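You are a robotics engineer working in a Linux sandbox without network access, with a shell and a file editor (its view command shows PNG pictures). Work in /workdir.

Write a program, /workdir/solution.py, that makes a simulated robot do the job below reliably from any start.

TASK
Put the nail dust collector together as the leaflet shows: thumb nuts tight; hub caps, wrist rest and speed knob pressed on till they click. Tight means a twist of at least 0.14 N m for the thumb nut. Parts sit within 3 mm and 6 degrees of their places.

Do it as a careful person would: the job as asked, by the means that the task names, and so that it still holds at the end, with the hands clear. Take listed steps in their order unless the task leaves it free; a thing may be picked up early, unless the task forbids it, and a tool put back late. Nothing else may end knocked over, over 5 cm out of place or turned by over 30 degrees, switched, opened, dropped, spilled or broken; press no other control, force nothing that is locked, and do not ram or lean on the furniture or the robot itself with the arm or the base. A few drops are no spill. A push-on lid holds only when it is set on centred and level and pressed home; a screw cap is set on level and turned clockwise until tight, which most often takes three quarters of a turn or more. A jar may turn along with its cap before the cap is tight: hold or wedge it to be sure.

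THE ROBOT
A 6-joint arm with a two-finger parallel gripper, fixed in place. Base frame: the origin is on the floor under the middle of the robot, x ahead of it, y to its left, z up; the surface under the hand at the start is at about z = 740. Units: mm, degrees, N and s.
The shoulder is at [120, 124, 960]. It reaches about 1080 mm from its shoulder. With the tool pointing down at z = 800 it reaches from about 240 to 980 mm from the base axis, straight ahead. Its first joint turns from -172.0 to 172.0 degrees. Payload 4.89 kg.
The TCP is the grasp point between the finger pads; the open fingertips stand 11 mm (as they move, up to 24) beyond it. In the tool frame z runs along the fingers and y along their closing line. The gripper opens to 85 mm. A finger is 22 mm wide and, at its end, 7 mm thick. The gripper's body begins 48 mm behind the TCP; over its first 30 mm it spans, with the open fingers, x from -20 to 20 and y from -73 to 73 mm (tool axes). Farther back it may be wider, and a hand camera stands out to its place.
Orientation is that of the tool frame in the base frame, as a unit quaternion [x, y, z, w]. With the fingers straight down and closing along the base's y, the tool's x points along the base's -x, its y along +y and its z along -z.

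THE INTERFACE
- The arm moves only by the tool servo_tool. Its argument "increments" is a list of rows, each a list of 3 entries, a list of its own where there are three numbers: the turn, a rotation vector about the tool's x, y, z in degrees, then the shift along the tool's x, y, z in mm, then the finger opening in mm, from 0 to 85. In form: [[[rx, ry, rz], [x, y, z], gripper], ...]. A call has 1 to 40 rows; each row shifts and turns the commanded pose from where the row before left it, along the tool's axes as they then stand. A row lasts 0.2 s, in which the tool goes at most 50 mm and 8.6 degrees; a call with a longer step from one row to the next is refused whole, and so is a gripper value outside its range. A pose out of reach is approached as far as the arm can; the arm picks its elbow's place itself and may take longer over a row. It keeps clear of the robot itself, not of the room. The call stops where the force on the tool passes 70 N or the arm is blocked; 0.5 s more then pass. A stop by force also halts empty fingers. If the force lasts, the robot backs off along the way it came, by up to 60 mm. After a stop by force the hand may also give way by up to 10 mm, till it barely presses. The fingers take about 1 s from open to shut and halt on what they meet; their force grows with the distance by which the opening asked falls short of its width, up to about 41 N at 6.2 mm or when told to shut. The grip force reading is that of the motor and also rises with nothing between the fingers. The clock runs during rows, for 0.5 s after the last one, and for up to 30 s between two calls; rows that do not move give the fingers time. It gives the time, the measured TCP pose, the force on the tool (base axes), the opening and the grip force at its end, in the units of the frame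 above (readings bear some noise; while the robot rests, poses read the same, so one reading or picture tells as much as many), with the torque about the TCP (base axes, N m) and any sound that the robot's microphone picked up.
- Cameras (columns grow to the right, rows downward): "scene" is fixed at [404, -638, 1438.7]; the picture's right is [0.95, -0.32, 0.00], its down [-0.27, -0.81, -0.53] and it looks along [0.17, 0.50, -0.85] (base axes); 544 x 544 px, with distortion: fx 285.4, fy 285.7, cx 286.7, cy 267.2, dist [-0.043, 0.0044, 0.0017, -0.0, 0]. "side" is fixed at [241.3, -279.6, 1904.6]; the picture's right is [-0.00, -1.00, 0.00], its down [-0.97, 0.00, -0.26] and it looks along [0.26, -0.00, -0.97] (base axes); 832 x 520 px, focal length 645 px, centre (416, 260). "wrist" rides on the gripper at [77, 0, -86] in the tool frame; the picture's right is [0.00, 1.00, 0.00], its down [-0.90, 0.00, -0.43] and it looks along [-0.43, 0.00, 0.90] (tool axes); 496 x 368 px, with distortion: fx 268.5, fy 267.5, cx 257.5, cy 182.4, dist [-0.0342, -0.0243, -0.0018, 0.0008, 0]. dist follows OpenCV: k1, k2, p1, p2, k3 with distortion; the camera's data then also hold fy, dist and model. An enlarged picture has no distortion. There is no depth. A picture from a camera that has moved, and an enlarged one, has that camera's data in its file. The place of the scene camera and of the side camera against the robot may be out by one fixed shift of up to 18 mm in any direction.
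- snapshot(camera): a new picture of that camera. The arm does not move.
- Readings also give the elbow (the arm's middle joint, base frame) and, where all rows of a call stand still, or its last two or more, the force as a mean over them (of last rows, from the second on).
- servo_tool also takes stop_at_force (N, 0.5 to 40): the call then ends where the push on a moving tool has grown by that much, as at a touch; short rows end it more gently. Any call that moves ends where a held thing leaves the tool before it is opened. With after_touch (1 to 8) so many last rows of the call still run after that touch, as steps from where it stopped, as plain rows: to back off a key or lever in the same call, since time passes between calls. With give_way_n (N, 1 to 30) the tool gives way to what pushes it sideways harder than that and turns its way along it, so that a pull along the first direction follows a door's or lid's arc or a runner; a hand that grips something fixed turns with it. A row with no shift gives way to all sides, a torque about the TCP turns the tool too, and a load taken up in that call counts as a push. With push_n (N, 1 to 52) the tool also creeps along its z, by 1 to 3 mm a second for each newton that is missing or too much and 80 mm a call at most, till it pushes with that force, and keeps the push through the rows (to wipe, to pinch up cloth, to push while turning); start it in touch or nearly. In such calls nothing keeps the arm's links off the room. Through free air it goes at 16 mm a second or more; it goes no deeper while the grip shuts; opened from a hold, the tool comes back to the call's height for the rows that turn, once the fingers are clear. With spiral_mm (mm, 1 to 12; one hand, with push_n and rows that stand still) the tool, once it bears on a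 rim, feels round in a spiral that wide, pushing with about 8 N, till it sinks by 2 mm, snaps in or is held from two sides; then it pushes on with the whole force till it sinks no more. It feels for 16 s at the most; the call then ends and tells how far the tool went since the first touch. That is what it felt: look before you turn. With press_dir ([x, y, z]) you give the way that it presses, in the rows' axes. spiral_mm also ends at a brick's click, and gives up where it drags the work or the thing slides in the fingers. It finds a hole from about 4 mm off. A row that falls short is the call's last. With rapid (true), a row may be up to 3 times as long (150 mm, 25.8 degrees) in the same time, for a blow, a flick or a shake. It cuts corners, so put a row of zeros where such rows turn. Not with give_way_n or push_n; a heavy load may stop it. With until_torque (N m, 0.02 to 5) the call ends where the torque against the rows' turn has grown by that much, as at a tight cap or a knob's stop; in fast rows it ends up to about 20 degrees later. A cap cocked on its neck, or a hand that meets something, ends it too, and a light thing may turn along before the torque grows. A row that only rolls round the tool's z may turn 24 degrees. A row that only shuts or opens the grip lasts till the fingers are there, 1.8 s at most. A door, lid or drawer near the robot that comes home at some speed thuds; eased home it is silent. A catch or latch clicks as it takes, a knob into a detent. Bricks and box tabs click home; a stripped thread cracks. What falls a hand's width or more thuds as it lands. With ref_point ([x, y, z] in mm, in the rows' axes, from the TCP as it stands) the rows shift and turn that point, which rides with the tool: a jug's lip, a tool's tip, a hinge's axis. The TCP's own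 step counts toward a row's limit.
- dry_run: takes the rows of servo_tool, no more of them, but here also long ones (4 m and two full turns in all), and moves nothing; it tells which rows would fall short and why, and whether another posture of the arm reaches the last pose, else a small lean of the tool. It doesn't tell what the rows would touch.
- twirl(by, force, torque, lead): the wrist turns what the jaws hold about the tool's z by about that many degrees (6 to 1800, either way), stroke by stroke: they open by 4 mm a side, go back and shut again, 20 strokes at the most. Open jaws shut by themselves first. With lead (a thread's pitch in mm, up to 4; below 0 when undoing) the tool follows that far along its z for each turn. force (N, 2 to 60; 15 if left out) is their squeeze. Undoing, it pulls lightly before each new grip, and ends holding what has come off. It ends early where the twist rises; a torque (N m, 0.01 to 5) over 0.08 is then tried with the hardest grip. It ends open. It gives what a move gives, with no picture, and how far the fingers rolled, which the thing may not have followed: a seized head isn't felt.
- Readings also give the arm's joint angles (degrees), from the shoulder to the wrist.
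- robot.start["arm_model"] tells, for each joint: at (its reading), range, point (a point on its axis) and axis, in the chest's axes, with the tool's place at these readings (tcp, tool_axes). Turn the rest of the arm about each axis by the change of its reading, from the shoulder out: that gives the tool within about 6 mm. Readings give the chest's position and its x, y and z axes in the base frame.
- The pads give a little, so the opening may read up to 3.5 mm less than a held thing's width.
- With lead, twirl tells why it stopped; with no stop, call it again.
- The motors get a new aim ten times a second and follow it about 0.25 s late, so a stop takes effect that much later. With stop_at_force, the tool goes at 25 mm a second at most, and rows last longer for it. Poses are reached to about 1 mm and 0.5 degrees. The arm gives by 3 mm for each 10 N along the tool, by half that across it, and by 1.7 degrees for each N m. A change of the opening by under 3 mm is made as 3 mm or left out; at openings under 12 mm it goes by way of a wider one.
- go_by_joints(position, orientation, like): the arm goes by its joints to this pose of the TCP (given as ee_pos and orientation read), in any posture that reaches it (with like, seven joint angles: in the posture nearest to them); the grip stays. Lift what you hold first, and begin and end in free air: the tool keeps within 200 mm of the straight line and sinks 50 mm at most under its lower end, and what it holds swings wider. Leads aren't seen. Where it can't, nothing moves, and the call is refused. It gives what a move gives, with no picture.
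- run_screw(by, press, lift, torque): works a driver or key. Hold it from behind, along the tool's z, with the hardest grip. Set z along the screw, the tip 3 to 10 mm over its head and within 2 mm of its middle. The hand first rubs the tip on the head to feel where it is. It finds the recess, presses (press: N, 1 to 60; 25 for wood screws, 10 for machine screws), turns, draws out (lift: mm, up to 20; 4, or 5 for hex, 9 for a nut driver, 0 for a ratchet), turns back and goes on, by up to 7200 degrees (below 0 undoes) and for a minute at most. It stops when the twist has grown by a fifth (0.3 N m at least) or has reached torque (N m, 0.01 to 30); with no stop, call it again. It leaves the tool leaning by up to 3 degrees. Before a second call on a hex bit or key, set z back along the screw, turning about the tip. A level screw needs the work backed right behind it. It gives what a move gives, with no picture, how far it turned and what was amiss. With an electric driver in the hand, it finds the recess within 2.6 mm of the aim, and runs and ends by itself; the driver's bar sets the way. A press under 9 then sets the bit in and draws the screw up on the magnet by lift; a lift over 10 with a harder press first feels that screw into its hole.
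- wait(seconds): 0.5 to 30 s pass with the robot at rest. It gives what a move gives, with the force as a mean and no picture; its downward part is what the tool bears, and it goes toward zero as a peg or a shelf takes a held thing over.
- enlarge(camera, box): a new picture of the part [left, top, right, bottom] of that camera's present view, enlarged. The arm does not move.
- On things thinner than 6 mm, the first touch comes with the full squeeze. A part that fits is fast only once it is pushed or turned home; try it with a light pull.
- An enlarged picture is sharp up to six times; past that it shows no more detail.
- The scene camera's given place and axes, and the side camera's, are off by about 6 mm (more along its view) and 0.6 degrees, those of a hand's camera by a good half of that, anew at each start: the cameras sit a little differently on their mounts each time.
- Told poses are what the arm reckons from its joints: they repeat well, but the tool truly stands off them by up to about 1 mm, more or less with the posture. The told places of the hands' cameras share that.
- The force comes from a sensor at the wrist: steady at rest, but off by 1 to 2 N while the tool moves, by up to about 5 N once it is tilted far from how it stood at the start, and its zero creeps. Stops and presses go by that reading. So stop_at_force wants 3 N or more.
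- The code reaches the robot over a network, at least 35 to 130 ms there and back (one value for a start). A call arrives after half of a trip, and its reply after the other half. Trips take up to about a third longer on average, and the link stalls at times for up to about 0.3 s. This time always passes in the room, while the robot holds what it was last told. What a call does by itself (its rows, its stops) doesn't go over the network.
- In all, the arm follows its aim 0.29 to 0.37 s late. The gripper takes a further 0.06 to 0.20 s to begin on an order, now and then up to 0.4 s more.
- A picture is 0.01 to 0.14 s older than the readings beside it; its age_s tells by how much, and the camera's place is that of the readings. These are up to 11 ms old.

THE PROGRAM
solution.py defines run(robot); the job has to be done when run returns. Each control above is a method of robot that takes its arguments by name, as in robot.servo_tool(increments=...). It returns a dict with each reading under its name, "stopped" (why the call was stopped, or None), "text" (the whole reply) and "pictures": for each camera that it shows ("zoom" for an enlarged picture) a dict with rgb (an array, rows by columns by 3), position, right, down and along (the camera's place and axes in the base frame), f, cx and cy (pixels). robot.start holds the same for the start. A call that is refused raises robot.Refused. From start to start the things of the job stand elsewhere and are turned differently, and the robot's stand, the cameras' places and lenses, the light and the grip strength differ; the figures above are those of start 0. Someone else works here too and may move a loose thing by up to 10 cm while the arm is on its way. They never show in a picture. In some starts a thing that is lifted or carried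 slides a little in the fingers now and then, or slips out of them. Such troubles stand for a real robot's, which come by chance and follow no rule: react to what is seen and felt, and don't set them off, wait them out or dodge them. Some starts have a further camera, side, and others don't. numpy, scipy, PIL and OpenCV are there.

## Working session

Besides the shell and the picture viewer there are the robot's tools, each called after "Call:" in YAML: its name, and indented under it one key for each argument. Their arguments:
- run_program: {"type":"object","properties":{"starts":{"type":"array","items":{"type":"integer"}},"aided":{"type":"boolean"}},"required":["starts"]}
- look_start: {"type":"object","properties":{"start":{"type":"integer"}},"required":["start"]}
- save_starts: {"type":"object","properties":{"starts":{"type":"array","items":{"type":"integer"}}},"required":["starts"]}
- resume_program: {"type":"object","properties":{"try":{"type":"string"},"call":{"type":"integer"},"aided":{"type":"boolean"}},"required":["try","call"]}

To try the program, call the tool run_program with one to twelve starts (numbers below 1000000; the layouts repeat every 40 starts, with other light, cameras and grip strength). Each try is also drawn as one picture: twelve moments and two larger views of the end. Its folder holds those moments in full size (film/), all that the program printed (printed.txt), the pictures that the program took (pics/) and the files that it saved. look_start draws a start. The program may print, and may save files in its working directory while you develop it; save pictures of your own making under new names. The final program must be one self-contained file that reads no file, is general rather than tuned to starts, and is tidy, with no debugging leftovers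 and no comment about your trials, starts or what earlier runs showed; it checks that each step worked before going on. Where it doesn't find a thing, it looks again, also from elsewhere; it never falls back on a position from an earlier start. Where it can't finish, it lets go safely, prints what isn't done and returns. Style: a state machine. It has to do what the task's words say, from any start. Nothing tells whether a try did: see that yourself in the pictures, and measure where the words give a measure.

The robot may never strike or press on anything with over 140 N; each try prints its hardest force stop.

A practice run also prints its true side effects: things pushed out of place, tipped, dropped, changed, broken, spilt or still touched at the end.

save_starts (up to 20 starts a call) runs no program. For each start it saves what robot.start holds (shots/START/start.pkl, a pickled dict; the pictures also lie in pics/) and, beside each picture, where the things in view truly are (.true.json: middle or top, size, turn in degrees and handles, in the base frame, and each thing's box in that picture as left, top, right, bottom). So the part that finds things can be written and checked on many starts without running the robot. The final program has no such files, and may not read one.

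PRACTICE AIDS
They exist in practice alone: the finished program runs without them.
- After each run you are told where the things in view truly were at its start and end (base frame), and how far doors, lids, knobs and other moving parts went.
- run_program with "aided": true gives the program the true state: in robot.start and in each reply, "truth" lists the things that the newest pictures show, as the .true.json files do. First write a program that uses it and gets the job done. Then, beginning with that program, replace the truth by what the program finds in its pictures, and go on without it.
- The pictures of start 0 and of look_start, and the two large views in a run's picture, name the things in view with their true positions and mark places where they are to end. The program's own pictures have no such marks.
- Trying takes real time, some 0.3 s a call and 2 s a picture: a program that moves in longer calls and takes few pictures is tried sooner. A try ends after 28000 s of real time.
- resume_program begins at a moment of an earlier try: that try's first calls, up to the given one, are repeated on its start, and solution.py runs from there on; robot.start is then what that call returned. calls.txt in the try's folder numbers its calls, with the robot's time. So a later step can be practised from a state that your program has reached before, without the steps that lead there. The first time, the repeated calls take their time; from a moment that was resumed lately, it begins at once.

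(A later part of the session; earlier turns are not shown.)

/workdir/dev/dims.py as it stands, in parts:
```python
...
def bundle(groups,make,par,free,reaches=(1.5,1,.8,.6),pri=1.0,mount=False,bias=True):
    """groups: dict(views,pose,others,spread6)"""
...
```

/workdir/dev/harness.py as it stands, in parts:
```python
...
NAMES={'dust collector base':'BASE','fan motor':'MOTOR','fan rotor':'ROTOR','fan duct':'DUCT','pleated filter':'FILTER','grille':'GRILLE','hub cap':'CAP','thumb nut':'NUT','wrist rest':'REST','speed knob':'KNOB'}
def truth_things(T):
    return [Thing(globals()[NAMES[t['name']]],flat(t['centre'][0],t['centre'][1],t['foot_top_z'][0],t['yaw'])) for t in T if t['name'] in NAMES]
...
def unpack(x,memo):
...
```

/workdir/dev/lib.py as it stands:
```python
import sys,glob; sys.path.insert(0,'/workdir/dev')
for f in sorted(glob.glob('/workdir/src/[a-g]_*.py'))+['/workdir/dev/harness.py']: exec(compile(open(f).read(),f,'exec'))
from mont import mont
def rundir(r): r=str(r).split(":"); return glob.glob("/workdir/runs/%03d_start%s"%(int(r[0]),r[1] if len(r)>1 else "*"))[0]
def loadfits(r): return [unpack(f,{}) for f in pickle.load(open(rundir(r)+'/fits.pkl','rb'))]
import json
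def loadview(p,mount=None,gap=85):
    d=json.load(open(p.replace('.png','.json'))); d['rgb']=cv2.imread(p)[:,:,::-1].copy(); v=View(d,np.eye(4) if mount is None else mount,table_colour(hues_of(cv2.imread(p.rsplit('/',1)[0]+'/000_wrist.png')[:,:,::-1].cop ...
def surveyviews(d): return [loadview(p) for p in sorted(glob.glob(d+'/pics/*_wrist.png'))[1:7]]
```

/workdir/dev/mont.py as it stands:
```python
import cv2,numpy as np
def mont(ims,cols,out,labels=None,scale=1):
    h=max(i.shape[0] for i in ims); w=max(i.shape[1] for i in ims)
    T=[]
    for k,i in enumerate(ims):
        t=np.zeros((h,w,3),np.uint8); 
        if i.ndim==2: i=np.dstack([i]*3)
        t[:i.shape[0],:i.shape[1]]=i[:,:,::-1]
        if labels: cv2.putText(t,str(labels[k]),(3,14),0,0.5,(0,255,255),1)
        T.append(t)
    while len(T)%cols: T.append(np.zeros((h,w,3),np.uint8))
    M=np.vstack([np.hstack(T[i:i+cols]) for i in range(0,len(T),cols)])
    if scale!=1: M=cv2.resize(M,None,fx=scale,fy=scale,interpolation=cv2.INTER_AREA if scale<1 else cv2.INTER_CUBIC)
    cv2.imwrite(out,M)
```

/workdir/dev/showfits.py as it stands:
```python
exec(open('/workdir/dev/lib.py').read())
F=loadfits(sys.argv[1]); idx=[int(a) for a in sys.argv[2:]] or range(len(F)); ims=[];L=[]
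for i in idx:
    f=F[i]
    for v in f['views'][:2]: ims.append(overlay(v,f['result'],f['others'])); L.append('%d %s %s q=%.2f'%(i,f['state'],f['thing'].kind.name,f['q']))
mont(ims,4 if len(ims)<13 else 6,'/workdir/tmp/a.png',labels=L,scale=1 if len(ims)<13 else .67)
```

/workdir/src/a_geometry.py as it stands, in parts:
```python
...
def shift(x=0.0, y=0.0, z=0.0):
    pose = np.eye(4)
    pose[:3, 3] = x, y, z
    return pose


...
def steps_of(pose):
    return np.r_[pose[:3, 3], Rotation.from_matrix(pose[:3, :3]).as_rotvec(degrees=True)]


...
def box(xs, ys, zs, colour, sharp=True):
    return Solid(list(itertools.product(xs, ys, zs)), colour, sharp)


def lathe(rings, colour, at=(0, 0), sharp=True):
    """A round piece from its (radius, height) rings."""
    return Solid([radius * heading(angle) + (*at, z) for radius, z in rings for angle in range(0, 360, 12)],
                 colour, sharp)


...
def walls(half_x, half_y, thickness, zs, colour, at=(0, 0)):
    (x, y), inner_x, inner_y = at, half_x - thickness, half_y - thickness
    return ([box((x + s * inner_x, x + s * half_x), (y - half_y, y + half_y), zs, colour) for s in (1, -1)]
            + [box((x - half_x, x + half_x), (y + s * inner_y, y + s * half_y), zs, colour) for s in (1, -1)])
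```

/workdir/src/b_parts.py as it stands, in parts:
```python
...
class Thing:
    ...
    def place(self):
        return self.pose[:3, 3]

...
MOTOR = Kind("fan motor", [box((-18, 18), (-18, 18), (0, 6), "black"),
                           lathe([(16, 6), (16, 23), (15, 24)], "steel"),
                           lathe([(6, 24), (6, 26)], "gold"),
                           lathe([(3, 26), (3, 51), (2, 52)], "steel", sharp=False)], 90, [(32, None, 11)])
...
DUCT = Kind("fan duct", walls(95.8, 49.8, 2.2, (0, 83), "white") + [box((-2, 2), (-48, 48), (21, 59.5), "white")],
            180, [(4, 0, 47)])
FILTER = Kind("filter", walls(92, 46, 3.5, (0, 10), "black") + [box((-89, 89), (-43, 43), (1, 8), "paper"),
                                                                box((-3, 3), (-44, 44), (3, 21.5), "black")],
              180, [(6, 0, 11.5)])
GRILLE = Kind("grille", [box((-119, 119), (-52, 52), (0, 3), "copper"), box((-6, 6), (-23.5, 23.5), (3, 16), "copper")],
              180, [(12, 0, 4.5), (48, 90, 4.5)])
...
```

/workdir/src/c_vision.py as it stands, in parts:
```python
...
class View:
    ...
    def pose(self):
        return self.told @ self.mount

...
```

```bash
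cd /workdir && python3 dev/short.py 16:7 130 400 | cut -c1-420 | grep -v "t=[0-9]*$";  python3 dev/short.py 16:29 26 440 | cut -c1-420| grep -v "t=[0-9]*$"; python3 dev/short.py 16:0 | cut -c1-420| grep -v "t=[0-9]*$"
```

```text
 <push10  h5.7> <push10 spiral  h1.1> |press height 1.1 <push30  h-1.5 snap> |release height -1.5 |check f39 q.97
#135 fan duct t=317 |locate f40 q.83 |pick f41 q.79 |carry |align f42 q.89 f43B q.91 |insert <TOUCH h0.0> |release height 0.0 |check f44 q.93
#152 filter t=358 |locate f45 q.77 |pick f46 q.80 |carry |align f47 q.64 f48 q.63 f49 q.68 f50B q.93 |insert <TOUCH h-1.0> |release height -1.0 |check f51 q.55
#169 grille t=391 |locate f52 q.84 |pick f53 q.91 |carry |align f54 q.64 f55 q.90 f56B q.96 |insert <TOUCH h-0.3> |release height -0.3 |check f57 q.83
#186 thumb nut t=423 |locate f58 q.94 |pick f59 q.77 |carry |align f60 q1 f61B q.77 |insert <TOUCH h3.9> |screw height 3.9 tw750 tw750 |release |check f62 q.82
#204 thumb nut t=555 |locate f63 q.92 |pick f64 q.79 |carry |align f65 q1 f66B q.81 |insert <TOUCH h3.5> |screw height 3.5 tw750 tw750 |release |check f67 q.77
#222 thumb nut t=689 |locate f68 q.94 |pick f69 q.78 |carry |align f70 q.93 f71B q.74 |insert <TOUCH h4.3> |screw height 4.3 tw750 tw750 |release |check f72 q.78 mv[-0.8 -0.3 -2.1 0.1 -0.2 0] ERR[-1.5 0.5 -2.3 y0.0 t0]
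#240 thumb nut t=818 |locate f73 q.90 |pick f74 q.83 |carry |align f75 q1 f76B q.98 |insert <TOUCH h4.2> |screw height 4.2 tw750 tw750 |release |check f77 q.89
#258 tighten speed knob t=960 f78B q.93 tw750 tw40T
#266 tighten speed knob t=1039 f79B q.89 tw658T
#273 tighten speed knob t=1110 f80B q.97 tw691T
#280 tighten speed knob t=1178 f81B q.96 tw653T
#287 tighten speed knob t=1240 f82B q.94 tw0T
#294 tighten speed knob t=1263 f83B q.87 tw0T
#301 tighten speed knob t=1286 f84B q.79 tw0T
#308 tighten speed knob t=1308 f85B q.97 tw0T
#315 speed knob t=1332 |locate f86 q.90 |pick f87 q.89 |carry <the held thing left the tool h13.3>
  !! carry: the speed knob slipped out of the fingers |recover |search
  !! stock True 2 of 2
#339 speed knob t=1377 |locate f88 q.93 |pick f89 q.86 |carry |align f90 q.99 mv[0.2 -0.1 2.4 0.1 0.1 -0] f91B q.83 |insert <TOUCH h9.7> <push10  h9.6> <push10 spiral it sank and bears again, or is held from two sides h1.8> |press height 1.8 <push30  h-0.8 snap> |release height -0.8 |check f92 q.97
#359 wrist rest t=1415 |locate f93 q.98 |pick f94 q.96 |carry |align f95 q.98 f96B q1 |insert <TOUCH h0.8> |press height 0.8 <push30  h-0.9 snap> |release height -0.9 |check f97 q.99
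#377 t=1452 |finish |report
  !! The dust collector is put together.
 |pick f3 q.89 |set_down lean 8 <TOUCH h-12.1>
#36 fan motor t=94 |locate f4 q.97 |pick f5 q.57 |set_down lean 35
#48 fan motor t=122 |locate f6 q.71 mv[0.3 2 0 0 -0 0.6] |pick f7 q.91 |carry |align f8 q.77 f9 q.76 f10 q.80 f11B q.94 |insert <TOUCH h6.9> <push10 spiral it sank and bears again, or is held from two sides h0.7> |release height 0.7 |check f12 q.91
#66 fan motor t=159 |locate f13 q.72 |pick f14 q.73 |set_down lean 15 <TOUCH h-12.1>
#78 fan motor t=188 |locate f15 q.80 |pick f16 q.80 |carry |align f17 q.78 f18 q.81 f19 q.80 f20B q.91 |insert <TOUCH h6.5> <push10 spiral it sank and bears again, or is held from two sides h-0.3> |release height -0.3 |check f21 q.89
#96 fan rotor t=222 |locate f22 q.71 |pick f23 q.75 |carry |align f24 q.77 f25 q.77 f26 q.77 f27B q.90 |insert <TOUCH h23.8> <push10 spiral it sank and bears again, or is held from two sides h-0.5> |release height -0.5 |check f28 q.66
#114 fan rotor t=253 |locate f29 q.71 |pick f30 q.78 |carry |align f31 q.76 f32 q.76 f33 q.76 f34B q.91 |insert |release height -0.6 |check f35 q.67
#131 hub cap t=287 |locate f36 q.99 |pick f37 q.97 |carry |align f38 q.92 ERR[0.7 0 0.6 y0.0 t1] f39B q.84 |insert <TOUCH h6.6> <push10  h0.5 snap> |press height 0.5 |release height 0.5 |check f40 q1
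#149 hub cap t=318 |locate f41 q.98 |pick f42 q1 |carry |align f43 q.92 f44B q.88 |insert <TOUCH h2.3> |press height 2.3 <push30  h-2.0 snap> |release height -2.0 |check f45 q.97
#167 fan duct t=352 |locate f46 q.85 |pick f47 q.82 |carry |align f48 q.58 f49 q.58 f50 q.59 f51B q.91 |insert <TOUCH h2.4> <push10 spiral  h-0.1> |release height -0.1 |check f52 q.93
#185 filter t=408 |locate f53 q.79 mv[-0.5 -3.7 -0 -0 -0 0.2] ERR[3.8 -1.1 -0.2 y0.2 t0] |pick f54 q.83 ERR[3.6 -1.3 -0.2 y0.2 t0] |carry |align f55 q.28 ERR[2.9 0.5 7.4 y-0.4 t4] f56 q.35 mv[-0.1 0.4 -6.4 -0.4 -0.1 0.1] ERR[3.1 0.3 -0.2 y-0.3 t4] f57 q.72 mv[-0.2 1.8 -6.2 -3.8 0.1 0.2] ERR[1.1 0.3 -0.1 y-0.3 t4] f58B q.88 |insert |release height -0.4 |check f59 q.57
#202 grille t=441 |locate f60 q.99 ERR[2.4 0.4 0 y0.3 t0] |draw_near <TOUCH h> <push15  h> |search
  !! stock True 7 of 7
#222 grille t=480 |locate f61 q.99 ERR[2.2 0.1 0 y0.2 t0] |pick f62 q.94 |set_down lean 30 <TOUCH h-95.1>
#235 grille t=519 |locate f63 q.71 mv[2.1 2.2 0 0 -0 0.1] |pick f64 q.88 |carry |align f65 q1 f66B q1 |insert <TOUCH h0.9> |release height 0.9 |check f67 q.85
#252 thumb nut t=547 |locate f68 q.93 |pick f69 q.90 |carry |align f70 q1 f71B q.87 |insert <TOUCH h4.4> |screw height 4.4 tw750 tw750 |release |check f72 q.89
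#270 thumb nut t=680 |locate f73 q.97 |pick f74 q.97 |carry |align f75 q1 f76B q.78 |insert <TOUCH h4.8> |screw height 4.8 tw750 tw750 |release |check f77 q.82
#288 thumb nut t=814 |locate f78 q.92 |pick f79 q.97 |carry |align f80 q.99 f81B q.76 |insert <TOUCH h4.1> |screw height 4.1 tw750 tw750 |release |check f82 q.85
#306 thumb nut t=947 |locate f83 q.93 |pick f84 q.92 |carry |align f85 q.99 f86B q.89 |insert <TOUCH h8.5> <push10 spiral it sank and bears again, or is held from two sides h4.4> |screw height 4.4 tw750 tw750 |release |check f87 q.80
#325 tighten speed knob t=1093 f88B q.97 tw706T
#332 tighten speed knob t=1162 f89B q.95 tw640T
#339 tighten speed knob t=1224 f90B q.91 tw672T
#346 tighten speed knob t=1293 f91B q.97 tw670T
#353 tighten speed knob t=1363 f92B q.95 tw0T
#360 tighten speed knob t=1385 f93B q.93 tw1T
#367 tighten speed knob t=1408 f94B q.90 tw0T
#374 tighten speed knob t=1431 f95B q.94 tw0T
#381 speed knob t=1455 |locate f96 q.90 |pick f97 q.82 |carry |align f98 q.93 f99B q.90 |insert <TOUCH h2.5> |press height 2.5 <push30  h-2.6> |release height -2.6 < h snap> |check f100 q.90
#399 wrist rest t=1489 |locate f101 q1 |pick
  !! pick: the fingers didn't close on the wrist rest |recover |search
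  !! stock True 1 of 1
#420 wrist rest t=1529 |locate f102 q1 |pick f103 q1 |carry |align f104 q.99 f105B q1 |insert <TOUCH h7.3> <push10  h7.0> |press height 7.0 <push30  h4.6 snap> |release height 4.6 |check f106 q1
#439 t=1569 |finish |report
  !! The dust collector is put together.
 |survey |calibrate f0B q.48 f1 q.66 mv[-0 5.4 0 0 -0 0.4] |inventory
  !! stock True 15 of 15
#26 fan motor t=47 |locate f2 q.76 |pick f3 q.90 |carry |align f4 q.83 f5 q.82 f6 q.82 f7B q.84 |insert <TOUCH h7.6> <push10 spiral it sank and bears again, or is held from two sides h0.5> |release height 0.5 |check f8 q.87
#44 fan motor t=101 |locate f9 q.82 |pick f10 q.86 |carry |align f11 q.90 f12B q.77 |insert <TOUCH h7.3> <push10 spiral it sank and bears again, or is held from two sides h0.3> |release height 0.3 |check f13 q.92
#62 fan rotor t=139 |locate f14 q.72 |pick f15 q.68 |carry |align f16 q.78 ERR[0.3 -0.8 -0.7 y-0.8 t1] f17 q.77 ERR[0.4 -0.8 -0.6 y-0.9 t1] f18 q.79 ERR[0.4 -0.7 -0.5 y-0.9 t1] f19B q.88 |insert |release height -0.6 |check f20 q.68
#79 fan rotor t=175 |locate f21 q.71 mv[-2.1 -1.6 -0 0 -0 -0.4] |pick f22 q.75 |carry |align f23 q.73 f24 q.73 f25 q.72 f26B q.78 |insert <TOUCH h0.1> |release height 0.1 |check f27 q.67
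#96 hub cap t=210 |locate f28 q.97 |pick f29 q.92 |carry |align f30 q1 f31B q.85 |insert <TOUCH h1.9> |press height 1.9 <push30  h-2.6 snap> |release height -2.6 |check f32 q.97
#114 hub cap t=243 |locate f33 q.99 mv[0.3 -2.8 0 0 0 -0] |pick f34 q.82 |carry |align f35 q.94 f36B q.72 |insert <TOUCH h7.0> <push10  h6.9> <push10 spiral  h2.8> |press height 2.8 <push30  h-1.2 snap> |release height -1.2 |check f37 q.97
#134 fan duct t=295 |locate f38 q.70 |pick f39 q.76 |carry |align f40 q.87 ERR[0.3 0.1 1.1 y0.4 t1] f41B q.90 |insert <TOUCH h3.9> <push10 spiral it sank and bears again, or is held from two sides h1.5> |release height 1.5 |check f42 q.96
#152 filter t=347 |locate f43 q.61 mv[-2.6 -0.3 0 0 -0 0.1] |pick f44 q.58 |carry |align f45 q.73 f46 q.73 f47 q.71 f48B q.88 |insert <TOUCH h0.3> |release height 0.3 |check f49 q.62
#169 grille t=379 |locate f50 q.64 mv[-1.8 3.4 0 -0 -0 -0.1] |pick f51 q.84 ERR[0.7 -2.8 0 y0.3 t0] |set_down lean 15 <TOUCH h-94.7>
#181 grille t=404 |locate f52 q.93 |pick f53 q.72 |carry |align f54 q.82 f55 q.85 f56 q.86 f57B q1 |insert <TOUCH h13.4> <push10 spiral it sank and bears again, or is held from two sides h0.5> |release height 0.5 |check f58 q.85
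#199 thumb nut t=436 |locate f59 q.93 |pick f60 q.88 |set_down lean 8 <TOUCH h-98.0>
#211 thumb nut t=462 |locate f61 q.97 |pick f62 q.96 |carry |align f63 q1 f64B q.79 |insert <TOUCH h9.2> <push10 spiral it sank and bears again, or is held from two sides h4.5> |screw height 4.5 tw750 tw750 |release |check f65 q.85
#230 thumb nut t=606 |locate f66 q.95 mv[-1.3 -2.2 -0 0 -0 0] |pick f67 q.96 |carry |align f68 q1 f69B q.74 mv[-2.1 2.5 -0 0 -0 0.4] ERR[1.9 2.2 0.7 y1.0 t0] |insert <TOUCH h10.0> <push10 spiral it sank and bears again, or is held from two sides h4.5> |screw height 4.5 tw750 tw750 |release |check f70 q.77
#249 thumb nut t=753 |locate f71 q.91 mv[-1.2 -2.8 0 0 -0 0] |pick f72 q.95 |carry |align f73 q.85 f74 q.85 f75 q.81 f76B q.74 |insert <TOUCH h9.9> <push10 spiral it sank and bears again, or is held from two sides h4.3> |screw height 4.3 tw750 tw750 |release |check f77 q.83
#268 thumb nut t=899 |locate f78 q.97 mv[-1 -3.2 -0 0 0 0] |pick f79 q.94 ERR[-0.3 -1.4 -0.5 y0.0 t1] |carry |align f80 q1 ERR[0.2 -0.9 -0.2 y0.0 t1] f81B q.96 |insert <TOUCH h4.3> |screw height 4.3 tw750 tw750 |release |check f82 q.87
#286 tighten speed knob t=1032 f83B q.93 tw559T
#293 tighten speed knob t=1091 f84B q.90 tw559T
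#300 tighten speed knob t=1152 f85B q.89 tw709T
#307 tighten speed knob t=1226 f86B q.94 tw414T
#314 tighten speed knob t=1276 f87B q.94 tw0T
#321 tighten speed knob t=1299 f88B q.78 tw0T
#328 tighten speed knob t=1322 f89B q.78 tw0T
#335 tighten speed knob t=1345 f90B q.99 tw0T
#342 speed knob t=1368 |locate f91 q.81 mv[-1.1 -2.4 0 0 0 -0] |pick f92 q.79 |carry |align f93 q1 ERR[0 0.4 1.4 y0.0 t1] f94B q.88 |insert <TOUCH h10.1> <push10  h2.8> |press height 2.8 <push30  h-1.8 snap> |release height -1.8 |check f95 q.92
#361 wrist rest t=1402 |locate f96 q.91 |pick f97 q.96 |carry |align f98 q1 f99B q1 |insert <TOUCH h18.9> <push10  h5.5> |press height 5.5 <push30  h1.2 snap> |release height 1.2 |check f100 q1 mv[2 -1.7 -0.3 0.2 -0.7 -0.9]
#379 t=1438 |finish |report
  !! The dust collector is put together.
```

```bash
cd /workdir && cat dev/dims.py; grep -A4 "^#399 locate" runs/016_start29/log.txt | cut -c1-200; sed -n '/^#40[2-6] /,+2p' runs/016_start29/log.txt | cut -c1-200 | head; python3 dev/showfits.py 16:29 53 54 55 57 59 46 47 48 52 15 16 17
```

```text
exec(open('/workdir/dev/lib.py').read())
np.set_printoptions(suppress=True,linewidth=200)
class Out2(Outline):
    """keeps which vertices each point lies between"""
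    def __init__(s,view,thing,others,reach):
        Outline.__init__(s,view,thing,others,reach)
        if s.count:
            from scipy.spatial import cKDTree
            i=cKDTree(s._all).query(s.points)[1]; s.ia,s.ib,s.t,s.sid=[np.concatenate(c)[i] for c in zip(*s._idx)]
    def _silhouettes(self, thing):
        eye, found = self.view.pose[:3, 3], [(np.zeros((0, 3)),) * 3 + (np.zeros(0, object),)]; self._idx=[]; o=0
        for k,solid in enumerate(thing.kind.solids):
            o+=len(solid.points)
            corners = apply(thing.pose, solid.points); local = apply(inv(self.view.pose), corners)
            if not solid.sharp or local[:, 2].min() < 5: continue
            pixels = (local[:, :2] / local[:, 2:] * self.view.focus).astype(np.float32)
            start = cv2.convexHull(pixels, returnPoints=False)[:, 0]; end = np.roll(start, -1)
            lengths = norm(pixels[end] - pixels[start], axis=1); run = np.r_[0, np.cumsum(lengths)]
            at = np.linspace(0, run[-1], int(np.clip(run[-1] / 5, 10, 500)), endpoint=False) + 0.01
            side = np.searchsorted(run, at) - 1; chord = corners[end[side]] - corners[start[side]]; t=(at - run[side]) / lengths[side]
            points = corners[start[side]] + chord * t[:, None]
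            outward = unit(np.cross(chord, points - eye)); outward *= np.sign(((points - corners.mean(0)) * outward).sum(1))[:, None]
            found.append((points, unit(chord), outward, np.full(len(points), solid.colour, object)))
            b=o-len(solid.points); self._idx.append((start[side]+b,end[side]+b,t,np.full(len(t),k)))
        r=[np.concatenate(column) for column in zip(*found)]; self._all=r[0]; return r
def bundle(groups,make,par,free,reaches=(1.5,1,.8,.6),pri=1.0,mount=False,bias=True):
    """groups: dict(views,pose,others,spread6)"""
    par=dict(par); p0=dict(par); n=len(free)+1; B=0
    for reach in reaches:
        solids=make(par); kind=Kind('x',solids,360); V0=np.vstack([s.points for s in solids])
        dV=[(np.vstack([s.points for s in make(dict(par,**{k:par[k]+.01}))])-V0)/.01 for k in free]
        data=[]
        for g in groups:
            th=Thing(kind,g['pose']); Js=[];R=[];W=[]
            for v in g['views']:
                o=Out2(v,th,g['others'],reach)
                if not o.count: continue
                off,ok=o.edges(); gl=o.gradient@th.pose[:3,:3]
                Jd=np.column_stack([((d[o.ia]*(1-o.t[:,None])+d[o.ib]*o.t[:,None])*gl).sum(1) for d in dV]+[np.ones(o.count)*bias])
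                Jl=np.hstack([o.jacobian(th.pose),-o.jacobian(v.pose)])
                Js.append(np.hstack([Jd,Jl])); R.append(off-B); W.append(ok/np.hypot(.35,.08/o.pixel)**2*min(1,100/o.count))
                v.last=o
            if Js: data.append((g,np.vstack(Js),np.concatenate(R),np.concatenate(W)))
        x=np.zeros(n); xs=[np.zeros(12) for _ in data]
        for it in range(4):
            H=np.diag([1/pri**2]*(n-1)+[4.]); b=np.array([(p0[k]-par[k])/pri**2 for k in free]+[-4*B]); back=[]; res=[]
            for (g,J,r,w),xl in zip(data,xs):
                e=r-J@np.r_[x,xl]; ww=w/(1+(e/max(.7,reach*(1-it/4)))**2)**2; res.append(e[w>0]); A=(J.T*ww)@J; c=(J.T*ww)@r
                P=np.diag(1/np.maximum(np.r_[g['spread'],[4,4,4,.6,.6,.6] if mount else [0]*6],1e-4)**2); Ai=inv(A[n:,n:]+P)
                H+=A[:n,:n]-A[:n,n:]@Ai@A[n:,:n]; b+=c[:n]-A[:n,n:]@Ai@c[n:]; back.append((Ai,A[n:,:n],c[n:]))
            x=np.linalg.solve(H,b); xs=[Ai@(c-A@x) for Ai,A,c in back]
        for k,d in zip(free,x): par[k]+=d
        B+=x[-1]
        for (g,*_),xl in zip(data,xs):
            g['pose']=g['pose']@nudge(xl[:6])
            if mount:
                for v in g['views']: v.mount=v.mount@nudge(xl[6:])
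    res=np.concatenate(res); sd=np.sqrt(np.diag(inv(H)))
    print('median|res| %.2f px, in 1px %.2f, bias %.2f px'%(np.median(abs(res)),(abs(res)<1).mean(),B),' '.join('%s=%.2f(%.2f)'%(k,par[k],s) for k,s in zip(free,sd)))
    return par,Kind('x',make(par),360)
#399 locate wrist rest t=1489 real=1275  
   fit101 wrist rest (522.0 -196.8 740.0 yaw 73.5 tilt 0.0) q=1.00 moved [-0.  -0.5  0.  -0.  -0.   0.4] err [ 1.  -0.8  0. ] yaw 0.5 truetilt 0 0.06s
#403 pick wrist rest t=1495 real=1278  
   #404 servo_tool {'stop_at_force': 6} z=799.7 F=[1.5, 0.7, 0.0] T=[-0.09, 0.18, 0.0] gap=63.6 stop= {}
pick: the fingers didn't close on the wrist rest
#403 pick wrist rest t=1495 real=1278  
   #404 servo_tool {'stop_at_force': 6} z=799.7 F=[1.5, 0.7, 0.0] T=[-0.09, 0.18, 0.0] gap=63.6 stop= {}
pick: the fingers didn't close on the wrist rest
#405 recover wrist rest t=1502 real=1280  
#407 search wrist rest t=1505 real=1282  
   stock True 1 of 1
```

View /workdir/tmp/a.png

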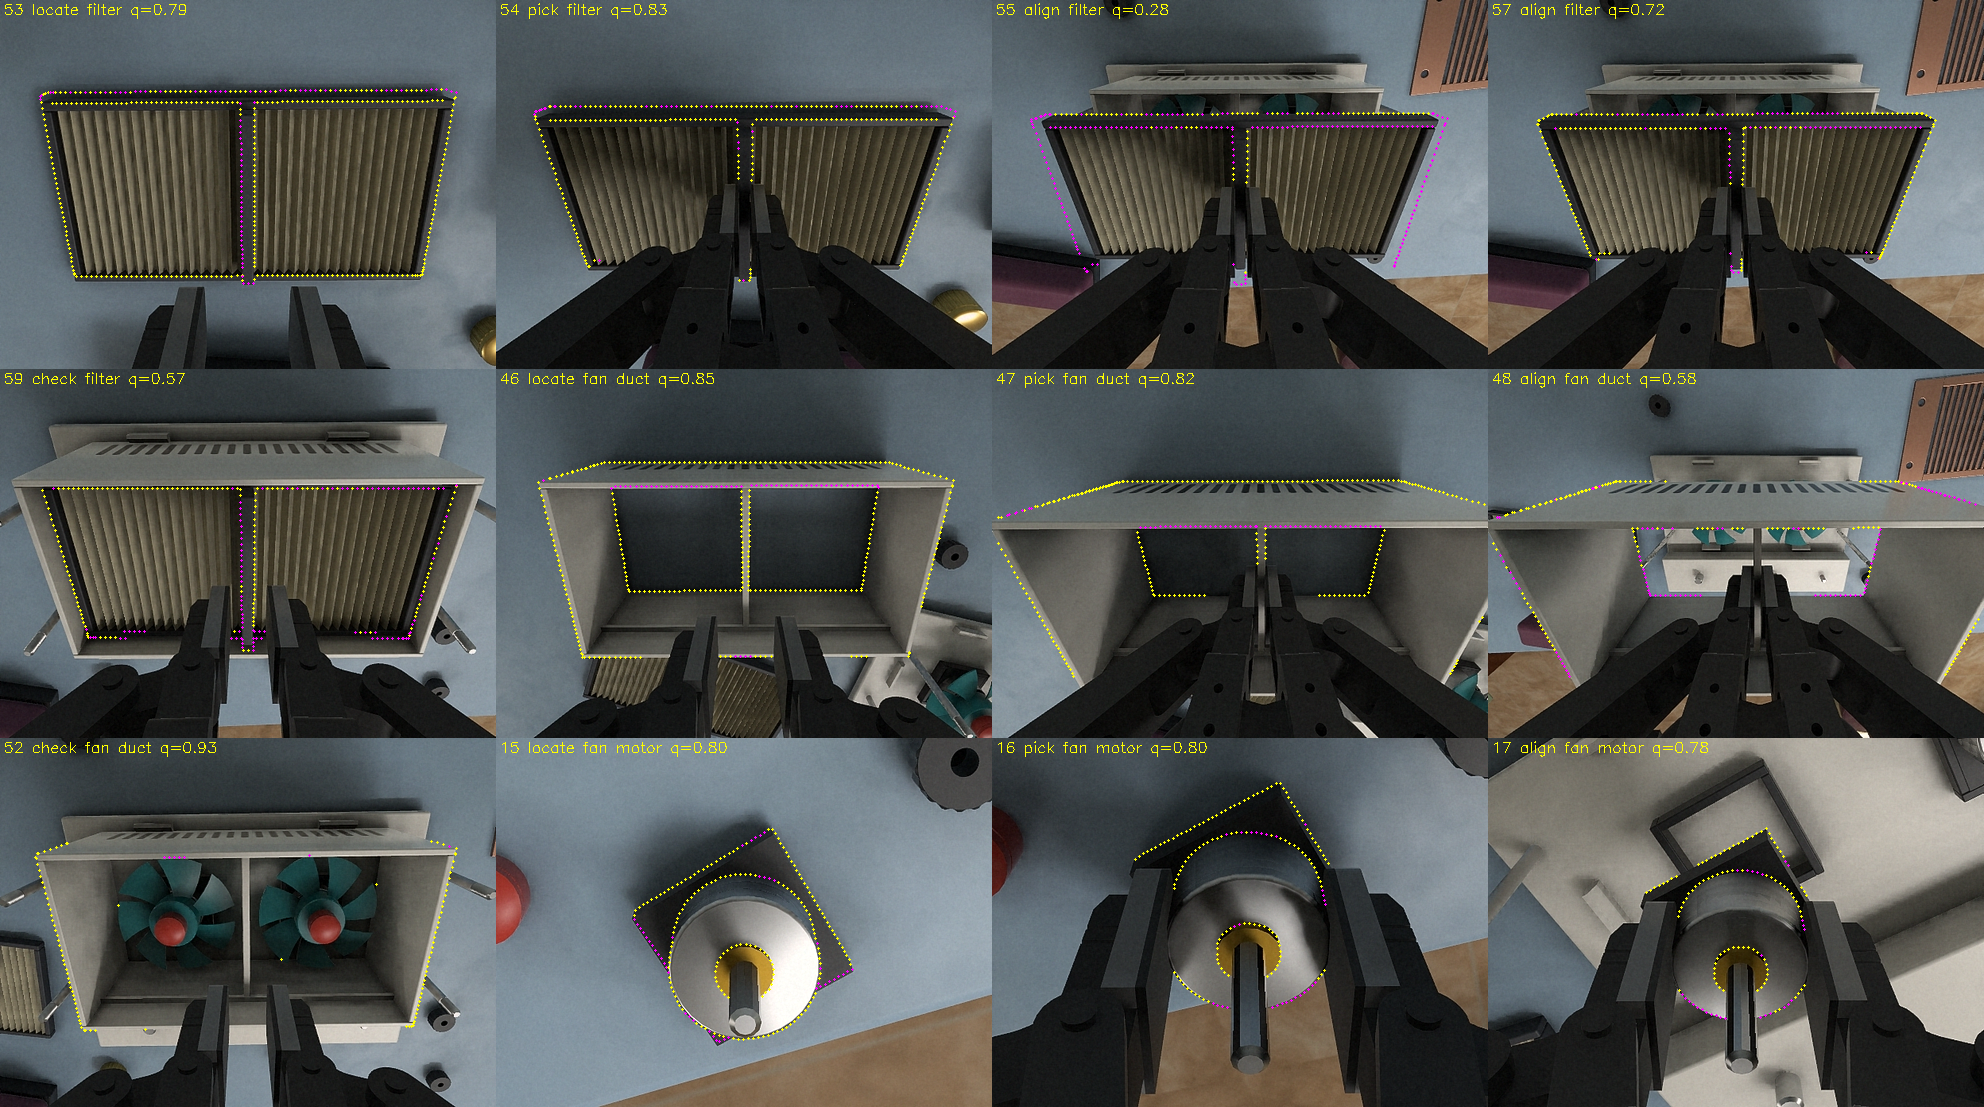

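```bash
cd /workdir && sed -n 402,407p runs/016_start29/calls.txt; python3 - <<'EOF'
exec(open('/workdir/dev/lib.py').read())
P=pickle.load(open('/workdir/runs/016_start29/points.pkl','rb'))
for k in P:
    if k[0] in (403,405): print(k,{a:P[k]['readings'][a] for a in('finger_gap','grip_force')},P[k]['state']['opening'])
F=loadfits('16:0'); G=loadfits('16:12'); H=loadfits('16:7')
ims=[]
for f in (F[43],G[47],H[45],G[49]):
    v=f['views'][0]; g=(255*(v.rgb/255)**.55).astype(np.uint8); ims.append(cv2.resize(g,None,fx=2,fy=2,interpolation=cv2.INTER_CUBIC))
mont(ims,2,'/workdir/tmp/a.png')
EOF
```

```text
402 1493.8 s enlarge
403 1495.3 s servo_tool
404 1500.7 s servo_tool
405 1502.0 s servo_tool
406 1503.2 s servo_tool
407 1505.3 s servo_tool
(403, 'pick') {'finger_gap': 63.6, 'grip_force': 0.0} 63.0
(405, 'recover') {'finger_gap': 35.7, 'grip_force': 0.0} 35.0
```

View /workdir/tmp/a.png

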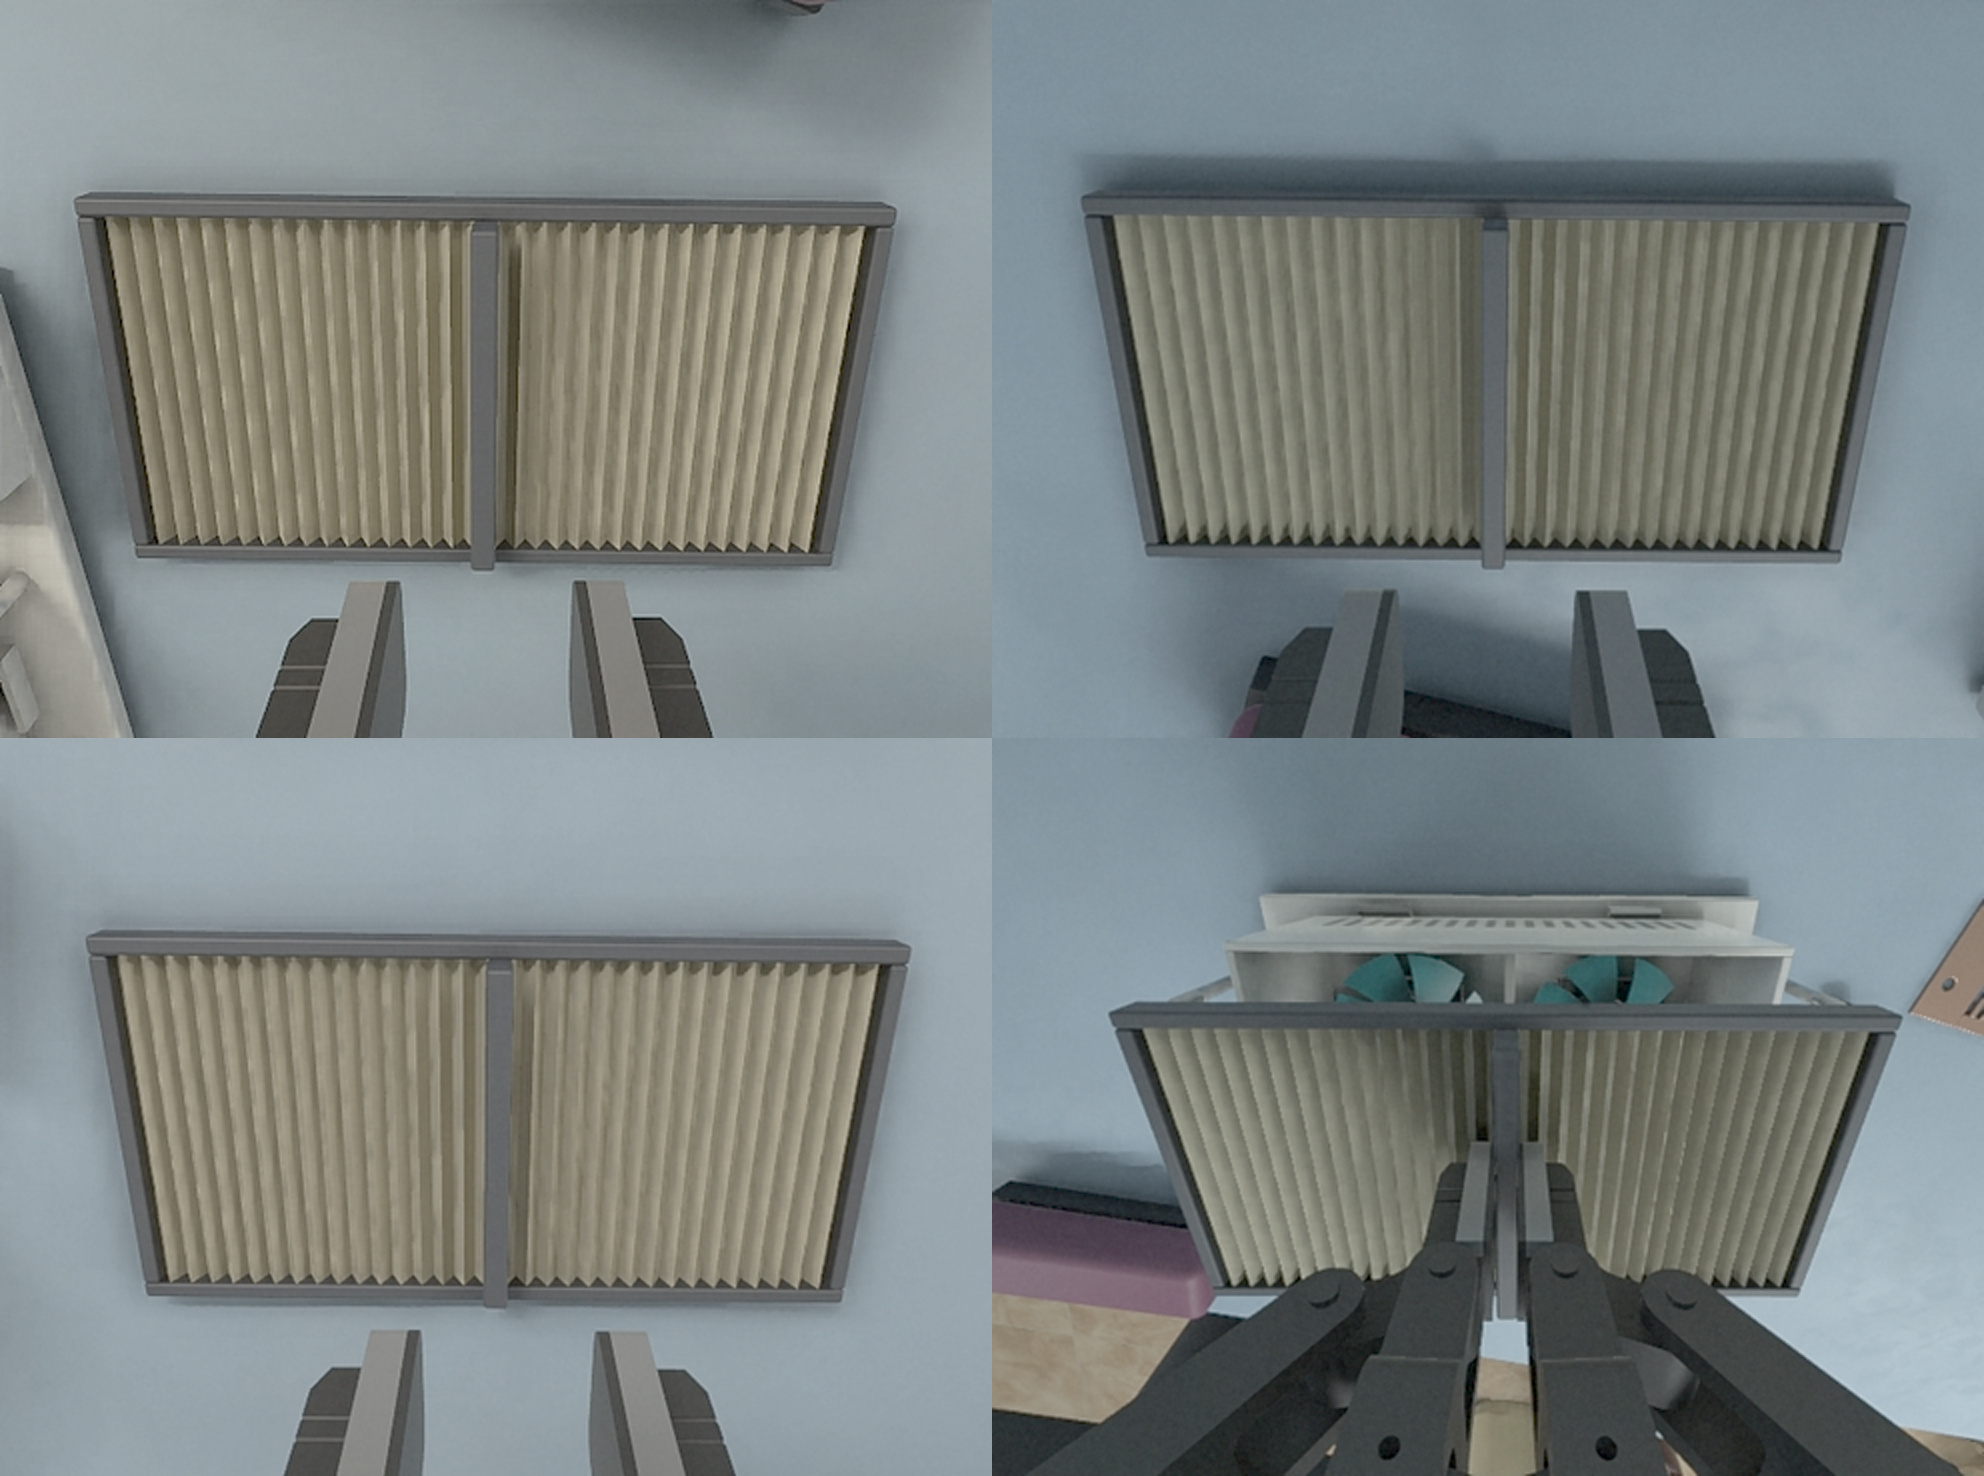

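```bash
cd /workdir && cat > dev/moves.py <<'EOF'
exec(open('/workdir/dev/lib.py').read())
def moves(d):
    H=pickle.load(open(d+'/history.pkl','rb')); P=sorted(pickle.load(open(d+'/points.pkl','rb')),key=lambda k:k[0]); last={}; out=[]
    for n,T in H:
        for t in T:
            if t['name'] in('thumb nut','hub cap','fan motor','fan rotor','leaflet') or t['name'] not in NAMES: continue
            o=last.get(t['name'])
            if o and abs(o[1]['centre'][2]-t['centre'][2])<2 and norm(np.subtract(o[1]['centre'],t['centre']))>(4 if 'base' in t['name'] else 12) and t['centre'][2]<796: out.append((o[0],n,t['name'],o[1]['centre'],t['centre'],o[1]['yaw'],t['yaw']))
            last[t['name']]=(n,t)
    return out
for d in sorted(glob.glob('/workdir/runs/%03d_*'%int(sys.argv[1]))): print(d[-8:],moves(d))
EOF
python3 dev/moves.py 16
cat > tmp/b1.py <<'EOF'
exec(open('/workdir/dev/dims.py').read())
ALL=[f for r in ('16:0','16:7','16:12','16:29') for f in loadfits(r)]
def groups(kind,states=('locate','pick','align','check'),usetruth=False):
    G=[]; seen=set()
    for f in ALL[::-1]:
        if f['thing'].kind is kind and f['state'] in states and f['q']>.5 and (f['call'],f['views'][0].rgb.sum()) not in seen:
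            seen.add((f['call'],f['views'][0].rgb.sum())); pose=f['result'].pose.copy()
            if usetruth and f['state']!='align':
                t=min([t for t in truth_things(f['truth']) if t.kind is kind],key=lambda t:norm(t.place-pose[:3,3])); pose[:2,3]=t.place[:2]
            G.append(dict(views=f['views'],pose=pose,others=f['others'],spread=(1,1,.4,.2,.2,1)))
    return G
def mk(p): return walls(p['hx'],p['hy'],p['t'],(0,p['h']),'black')+[box((-p['hx']+1,p['hx']-1),(-p['hy']+1,p['hy']-1),(1,p['ph']),'paper'),box((-p['w'],p['w']),(-p['l'],p['l']),(3,p['hh']),'black')]
p=dict(hx=92,hy=46,t=3.5,h=10,ph=8,w=3,l=44,hh=21.5); bundle(groups(FILTER,usetruth=True),mk,p,list(p),reaches=(2,1.5,1,.8,.6),pri=2)
def mk(p): return walls(p['hx'],p['hy'],p['t'],(0,p['h']),'white')+[box((-p['w'],p['w']),(-48,48),(p['b'],p['hh']),'white')]
p=dict(hx=95.8,hy=49.8,t=2.2,h=83,w=2,b=21,hh=59.5); bundle(groups(DUCT),mk,p,list(p),reaches=(2,1.5,1,.8,.6),pri=2)
def mk(p): return [box((-p['hx'],p['hx']),(-p['hy'],p['hy']),(0,p['h']),'copper'),box((-p['w'],p['w']),(-p['l'],p['l']),(3,p['hh']),'copper')]
p=dict(hx=119,hy=52,h=3,w=6,l=23.5,hh=16); bundle(groups(GRILLE),mk,p,list(p))
def mk(p): return [box((-p['a'],p['a']),(-p['a'],p['a']),(0,p['h']),'black'),lathe([(p['r'],p['h']),(p['r'],p['t']-1),(p['r']-1,p['t'])],'steel'),lathe([(p['g'],p['t']),(p['g'],p['gt'])],'gold'),lathe([(3,26),(3,51),(2,52)],'steel',sharp=False)]
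p=dict(a=18,h=6,r=16,t=24,g=6,gt=26); bundle(groups(MOTOR),mk,p,list(p))
EOF
python3 tmp/b1.py
```

```text
6_start0 [(176, 184, 'grille', [784.0, -652.0, 748.0], [700.0, -557.0, 748.0], -45.0, -45.0)]
_start12 []
_start19 []
_start21 [(33, 41, 'speed knob', [739.0, -643.0, 748.0], [641.0, -620.0, 748.0], -63.0, -63.0)]
_start29 [(205, 212, 'grille', [773.0, -771.0, 748.0], [726.0, -750.0, 748.0], -88.0, -80.0), (229, 238, 'grille', [729.0, -750.0, 748.0], [719.0, -242.0, 748.0], -80.0, 10.0), (402, 410, 'wrist rest', [521.0, -196.0, 767.0], [509.0, -289.0, 767.0], -107.0, -106.0)]
6_start7 [(322, 329, 'speed knob', [542.0, -546.0, 748.0], [541.0, -487.0, 748.0], -12.0, -16.0)]
median|res| 0.16 px, in 1px 0.87, bias 0.08 px hx=92.23(0.09) hy=46.20(0.08) t=4.20(0.18) h=9.77(0.20) ph=8.00(2.00) w=3.21(0.11) l=40.88(0.33) hh=22.16(0.38)
median|res| 0.08 px, in 1px 0.99, bias 0.63 px hx=96.12(0.05) hy=49.99(0.04) t=2.58(0.07) h=82.20(0.09) w=1.92(0.07) b=21.26(1.98) hh=58.93(1.71)
median|res| 0.16 px, in 1px 0.95, bias 0.69 px hx=119.78(0.19) hy=52.11(0.14) h=1.70(0.22) w=6.00(1.00) l=23.50(1.00) hh=16.00(1.00)
median|res| 0.18 px, in 1px 0.86, bias 0.61 px a=18.10(0.04) h=6.70(0.04) r=16.10(0.04) t=23.33(0.04) g=5.88(0.04) gt=25.13(0.05)
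```

```bash
cd /workdir && sed -i 's/reaches=(2,1.5,1,.8,.6),pri=2)/reaches=(2,1.5,1,.8,.6),pri=2,bias=False)/; s/mk,p,list(p))$/mk,p,list(p),bias=False)/' tmp/b1.py && python3 tmp/b1.py; cat > dev/bias.py <<'EOF'
exec(open('/workdir/dev/lib.py').read())
np.set_printoptions(suppress=True,linewidth=200,precision=1)
import collections; R=collections.defaultdict(list)
for run in sys.argv[1:]:
  for d in sorted(glob.glob('/workdir/runs/%03d_*'%int(run))):
    if not glob.glob(d+'/points.pkl'): continue
    P=pickle.load(open(d+'/points.pkl','rb')); K=list(P); F=[unpack(f,{}) for f in pickle.load(open(d+'/fits.pkl','rb'))]
    for a,b in zip(K,K[1:]):
        if a[1]=='insert' and b[1] in('release','press','screw'):
            S=unpack(P[a]['state'],{}); aim=S['scene']['base'].pose@S['job']['setting']@inv(S['load'].pose); r=P[b]['readings']
            got=shift(*r['ee_pos']); got[:3,:3]=Rotation.from_quat(r['orientation']).as_matrix()
            e=steps_of(inv(aim)@got); eb=inv(S['scene']['base'].pose)[:3,:3]@(got-aim)[:3,3]
            R[S['load'].kind.name].append((d.split('start')[-1],b[0]-a[0]>3,e[[0,1,5]],eb[:2],S['load'].pose[:2,3]))
for k,v in R.items():
    print(k)
    for x in v:
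        if x[1] or k=='fan motor': print('  ',x[0],'S' if x[1] else '-','tool',x[2],'base',x[3],'load',x[4])
EOF
python3 dev/bias.py 16
```

```text
median|res| 0.16 px, in 1px 0.87, bias 0.00 px hx=92.26(0.08) hy=46.22(0.05) t=4.26(0.03) h=9.79(0.11) ph=8.00(2.00) w=3.24(0.02) l=40.87(0.32) hh=22.21(0.31)
median|res| 0.09 px, in 1px 0.99, bias 0.00 px hx=96.11(0.05) hy=50.13(0.03) t=3.02(0.02) h=82.68(0.05) w=2.27(0.04) b=21.16(1.98) hh=58.61(1.69)
median|res| 0.15 px, in 1px 0.93, bias 0.00 px hx=119.79(0.16) hy=52.41(0.08) h=2.27(0.21) w=6.00(1.00) l=23.50(1.00) hh=16.00(1.00)
median|res| 0.16 px, in 1px 0.87, bias 0.00 px a=18.23(0.01) h=6.79(0.04) r=16.24(0.01) t=23.40(0.03) g=6.00(0.01) gt=25.24(0.05)
fan motor
   0 S tool [-1.   0.7 -0.6] base [ 1.2 -0.2] load [-0.1 -0.4]
   0 S tool [-0.9  0.6 -0.3] base [1.1 0.4] load [-1.7 -0.2]
   12 S tool [-1.6  1.   0.4] base [ 0.1 -1.8] load [ 0.1 -0.6]
   12 S tool [-1.3  0.6  0.4] base [-0.1 -1.4] load [-0.2 -0.6]
   19 S tool [-1.9  0.6 -0.3] base [ 1.1 -1.7] load [-0.5 -0.6]
   19 S tool [-0.8 -0.1  0.1] base [ 0.1 -0.8] load [-1.  -0.6]
   21 - tool [ 0.1  0.1 -0.2] base [0.  0.1] load [ 0.1 -0.1]
   21 S tool [-0.5 -2.5 -1.5] base [-0.1 -2.6] load [ 0.3 -0.6]
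   29 S tool [-1.3 -0.3  1.1] base [ 0.  -1.3] load [-0.2  0.3]
   29 S tool [-1.1 -0.1 -0. ] base [-0.6 -0.9] load [-1.  -0.5]
   7 - tool [-0.4 -0.1 -0. ] base [ 0.1 -0.4] load [ 0.2 -0.5]
   7 S tool [-1.3  0.6  1.2] base [ 0.9 -1.1] load [-0.3 -0.6]
fan rotor
   12 S tool [-2.8 -0.6  0.7] base [-2.  -2.1] load [ 0.4 -0.6]
   29 S tool [ 0.1 -0.3  0.2] base [-0.2  0.3] load [-0.3 -0.1]
hub cap
   0 S tool [-0.5  3.3  0.3] base [1.3 3.1] load [-1.2 -0.3]
   12 S tool [-0.4 -0.2  0.2] base [-0.3 -0.3] load [-0.6 -0.5]
   12 S tool [-2.7 -3.9  0.1] base [-4.4 -1.6] load [-0.2 -0.5]
   19 S tool [-2.9 -4.3 -0.1] base [-4.2 -2.9] load [ 0.4 -0.6]
   29 S tool [ 0.4 -0.  -0.1] base [0.1 0.4] load [-0.2 -0.1]
   7 S tool [ 2.8 -1.3  0.1] base [-1.9  2.4] load [-0.2 -1. ]
   7 S tool [1.  2.7 0.4] base [1.2 2.6] load [-1.5 -0.4]
fan duct
   0 S tool [-1.9 -0.9 -1.3] base [0.9 1.9] load [-0.   0.5]
   29 S tool [ 0.1 -1.4  0.2] base [-1.4  0.1] load [-0.4 -0.1]
filter
grille
   0 S tool [-0.9 -0.8  0.9] base [ 0.9 -0.8] load [-0.3 -0. ]
thumb nut
   0 S tool [-1.6  0.1  0.1] base [ 0.5 -1.5] load [-1.3 -0.7]
   0 S tool [-1.4  1.8  0.1] base [ 1.4 -1.8] load [-0.9 -0.3]
   0 S tool [-1.8  0.1  0.2] base [ 1.4 -1.2] load [-1.2 -0.6]
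   12 S tool [-0.5 -0.2  0.1] base [-0.5  0.2] load [-0.9 -0.6]
   29 S tool [-2.6 -0.8  0.1] base [-0.1 -2.7] load [-0.5  0.3]
speed knob
   0 S tool [-0.1 -0.7 -0.2] base [ 0.7 -0.1] load [-0.6  0.5]
   7 S tool [-0.5  0.1  0.2] base [-0.  -0.5] load [ 0.3 -0.7]
wrist rest
   12 S tool [-0.1 -0.6  0.1] base [-0.1  0.6] load [-0.2 -0.5]
   29 S tool [-0.5  0.3  0.1] base [0.6 0.3] load [-0.2  0.8]
```

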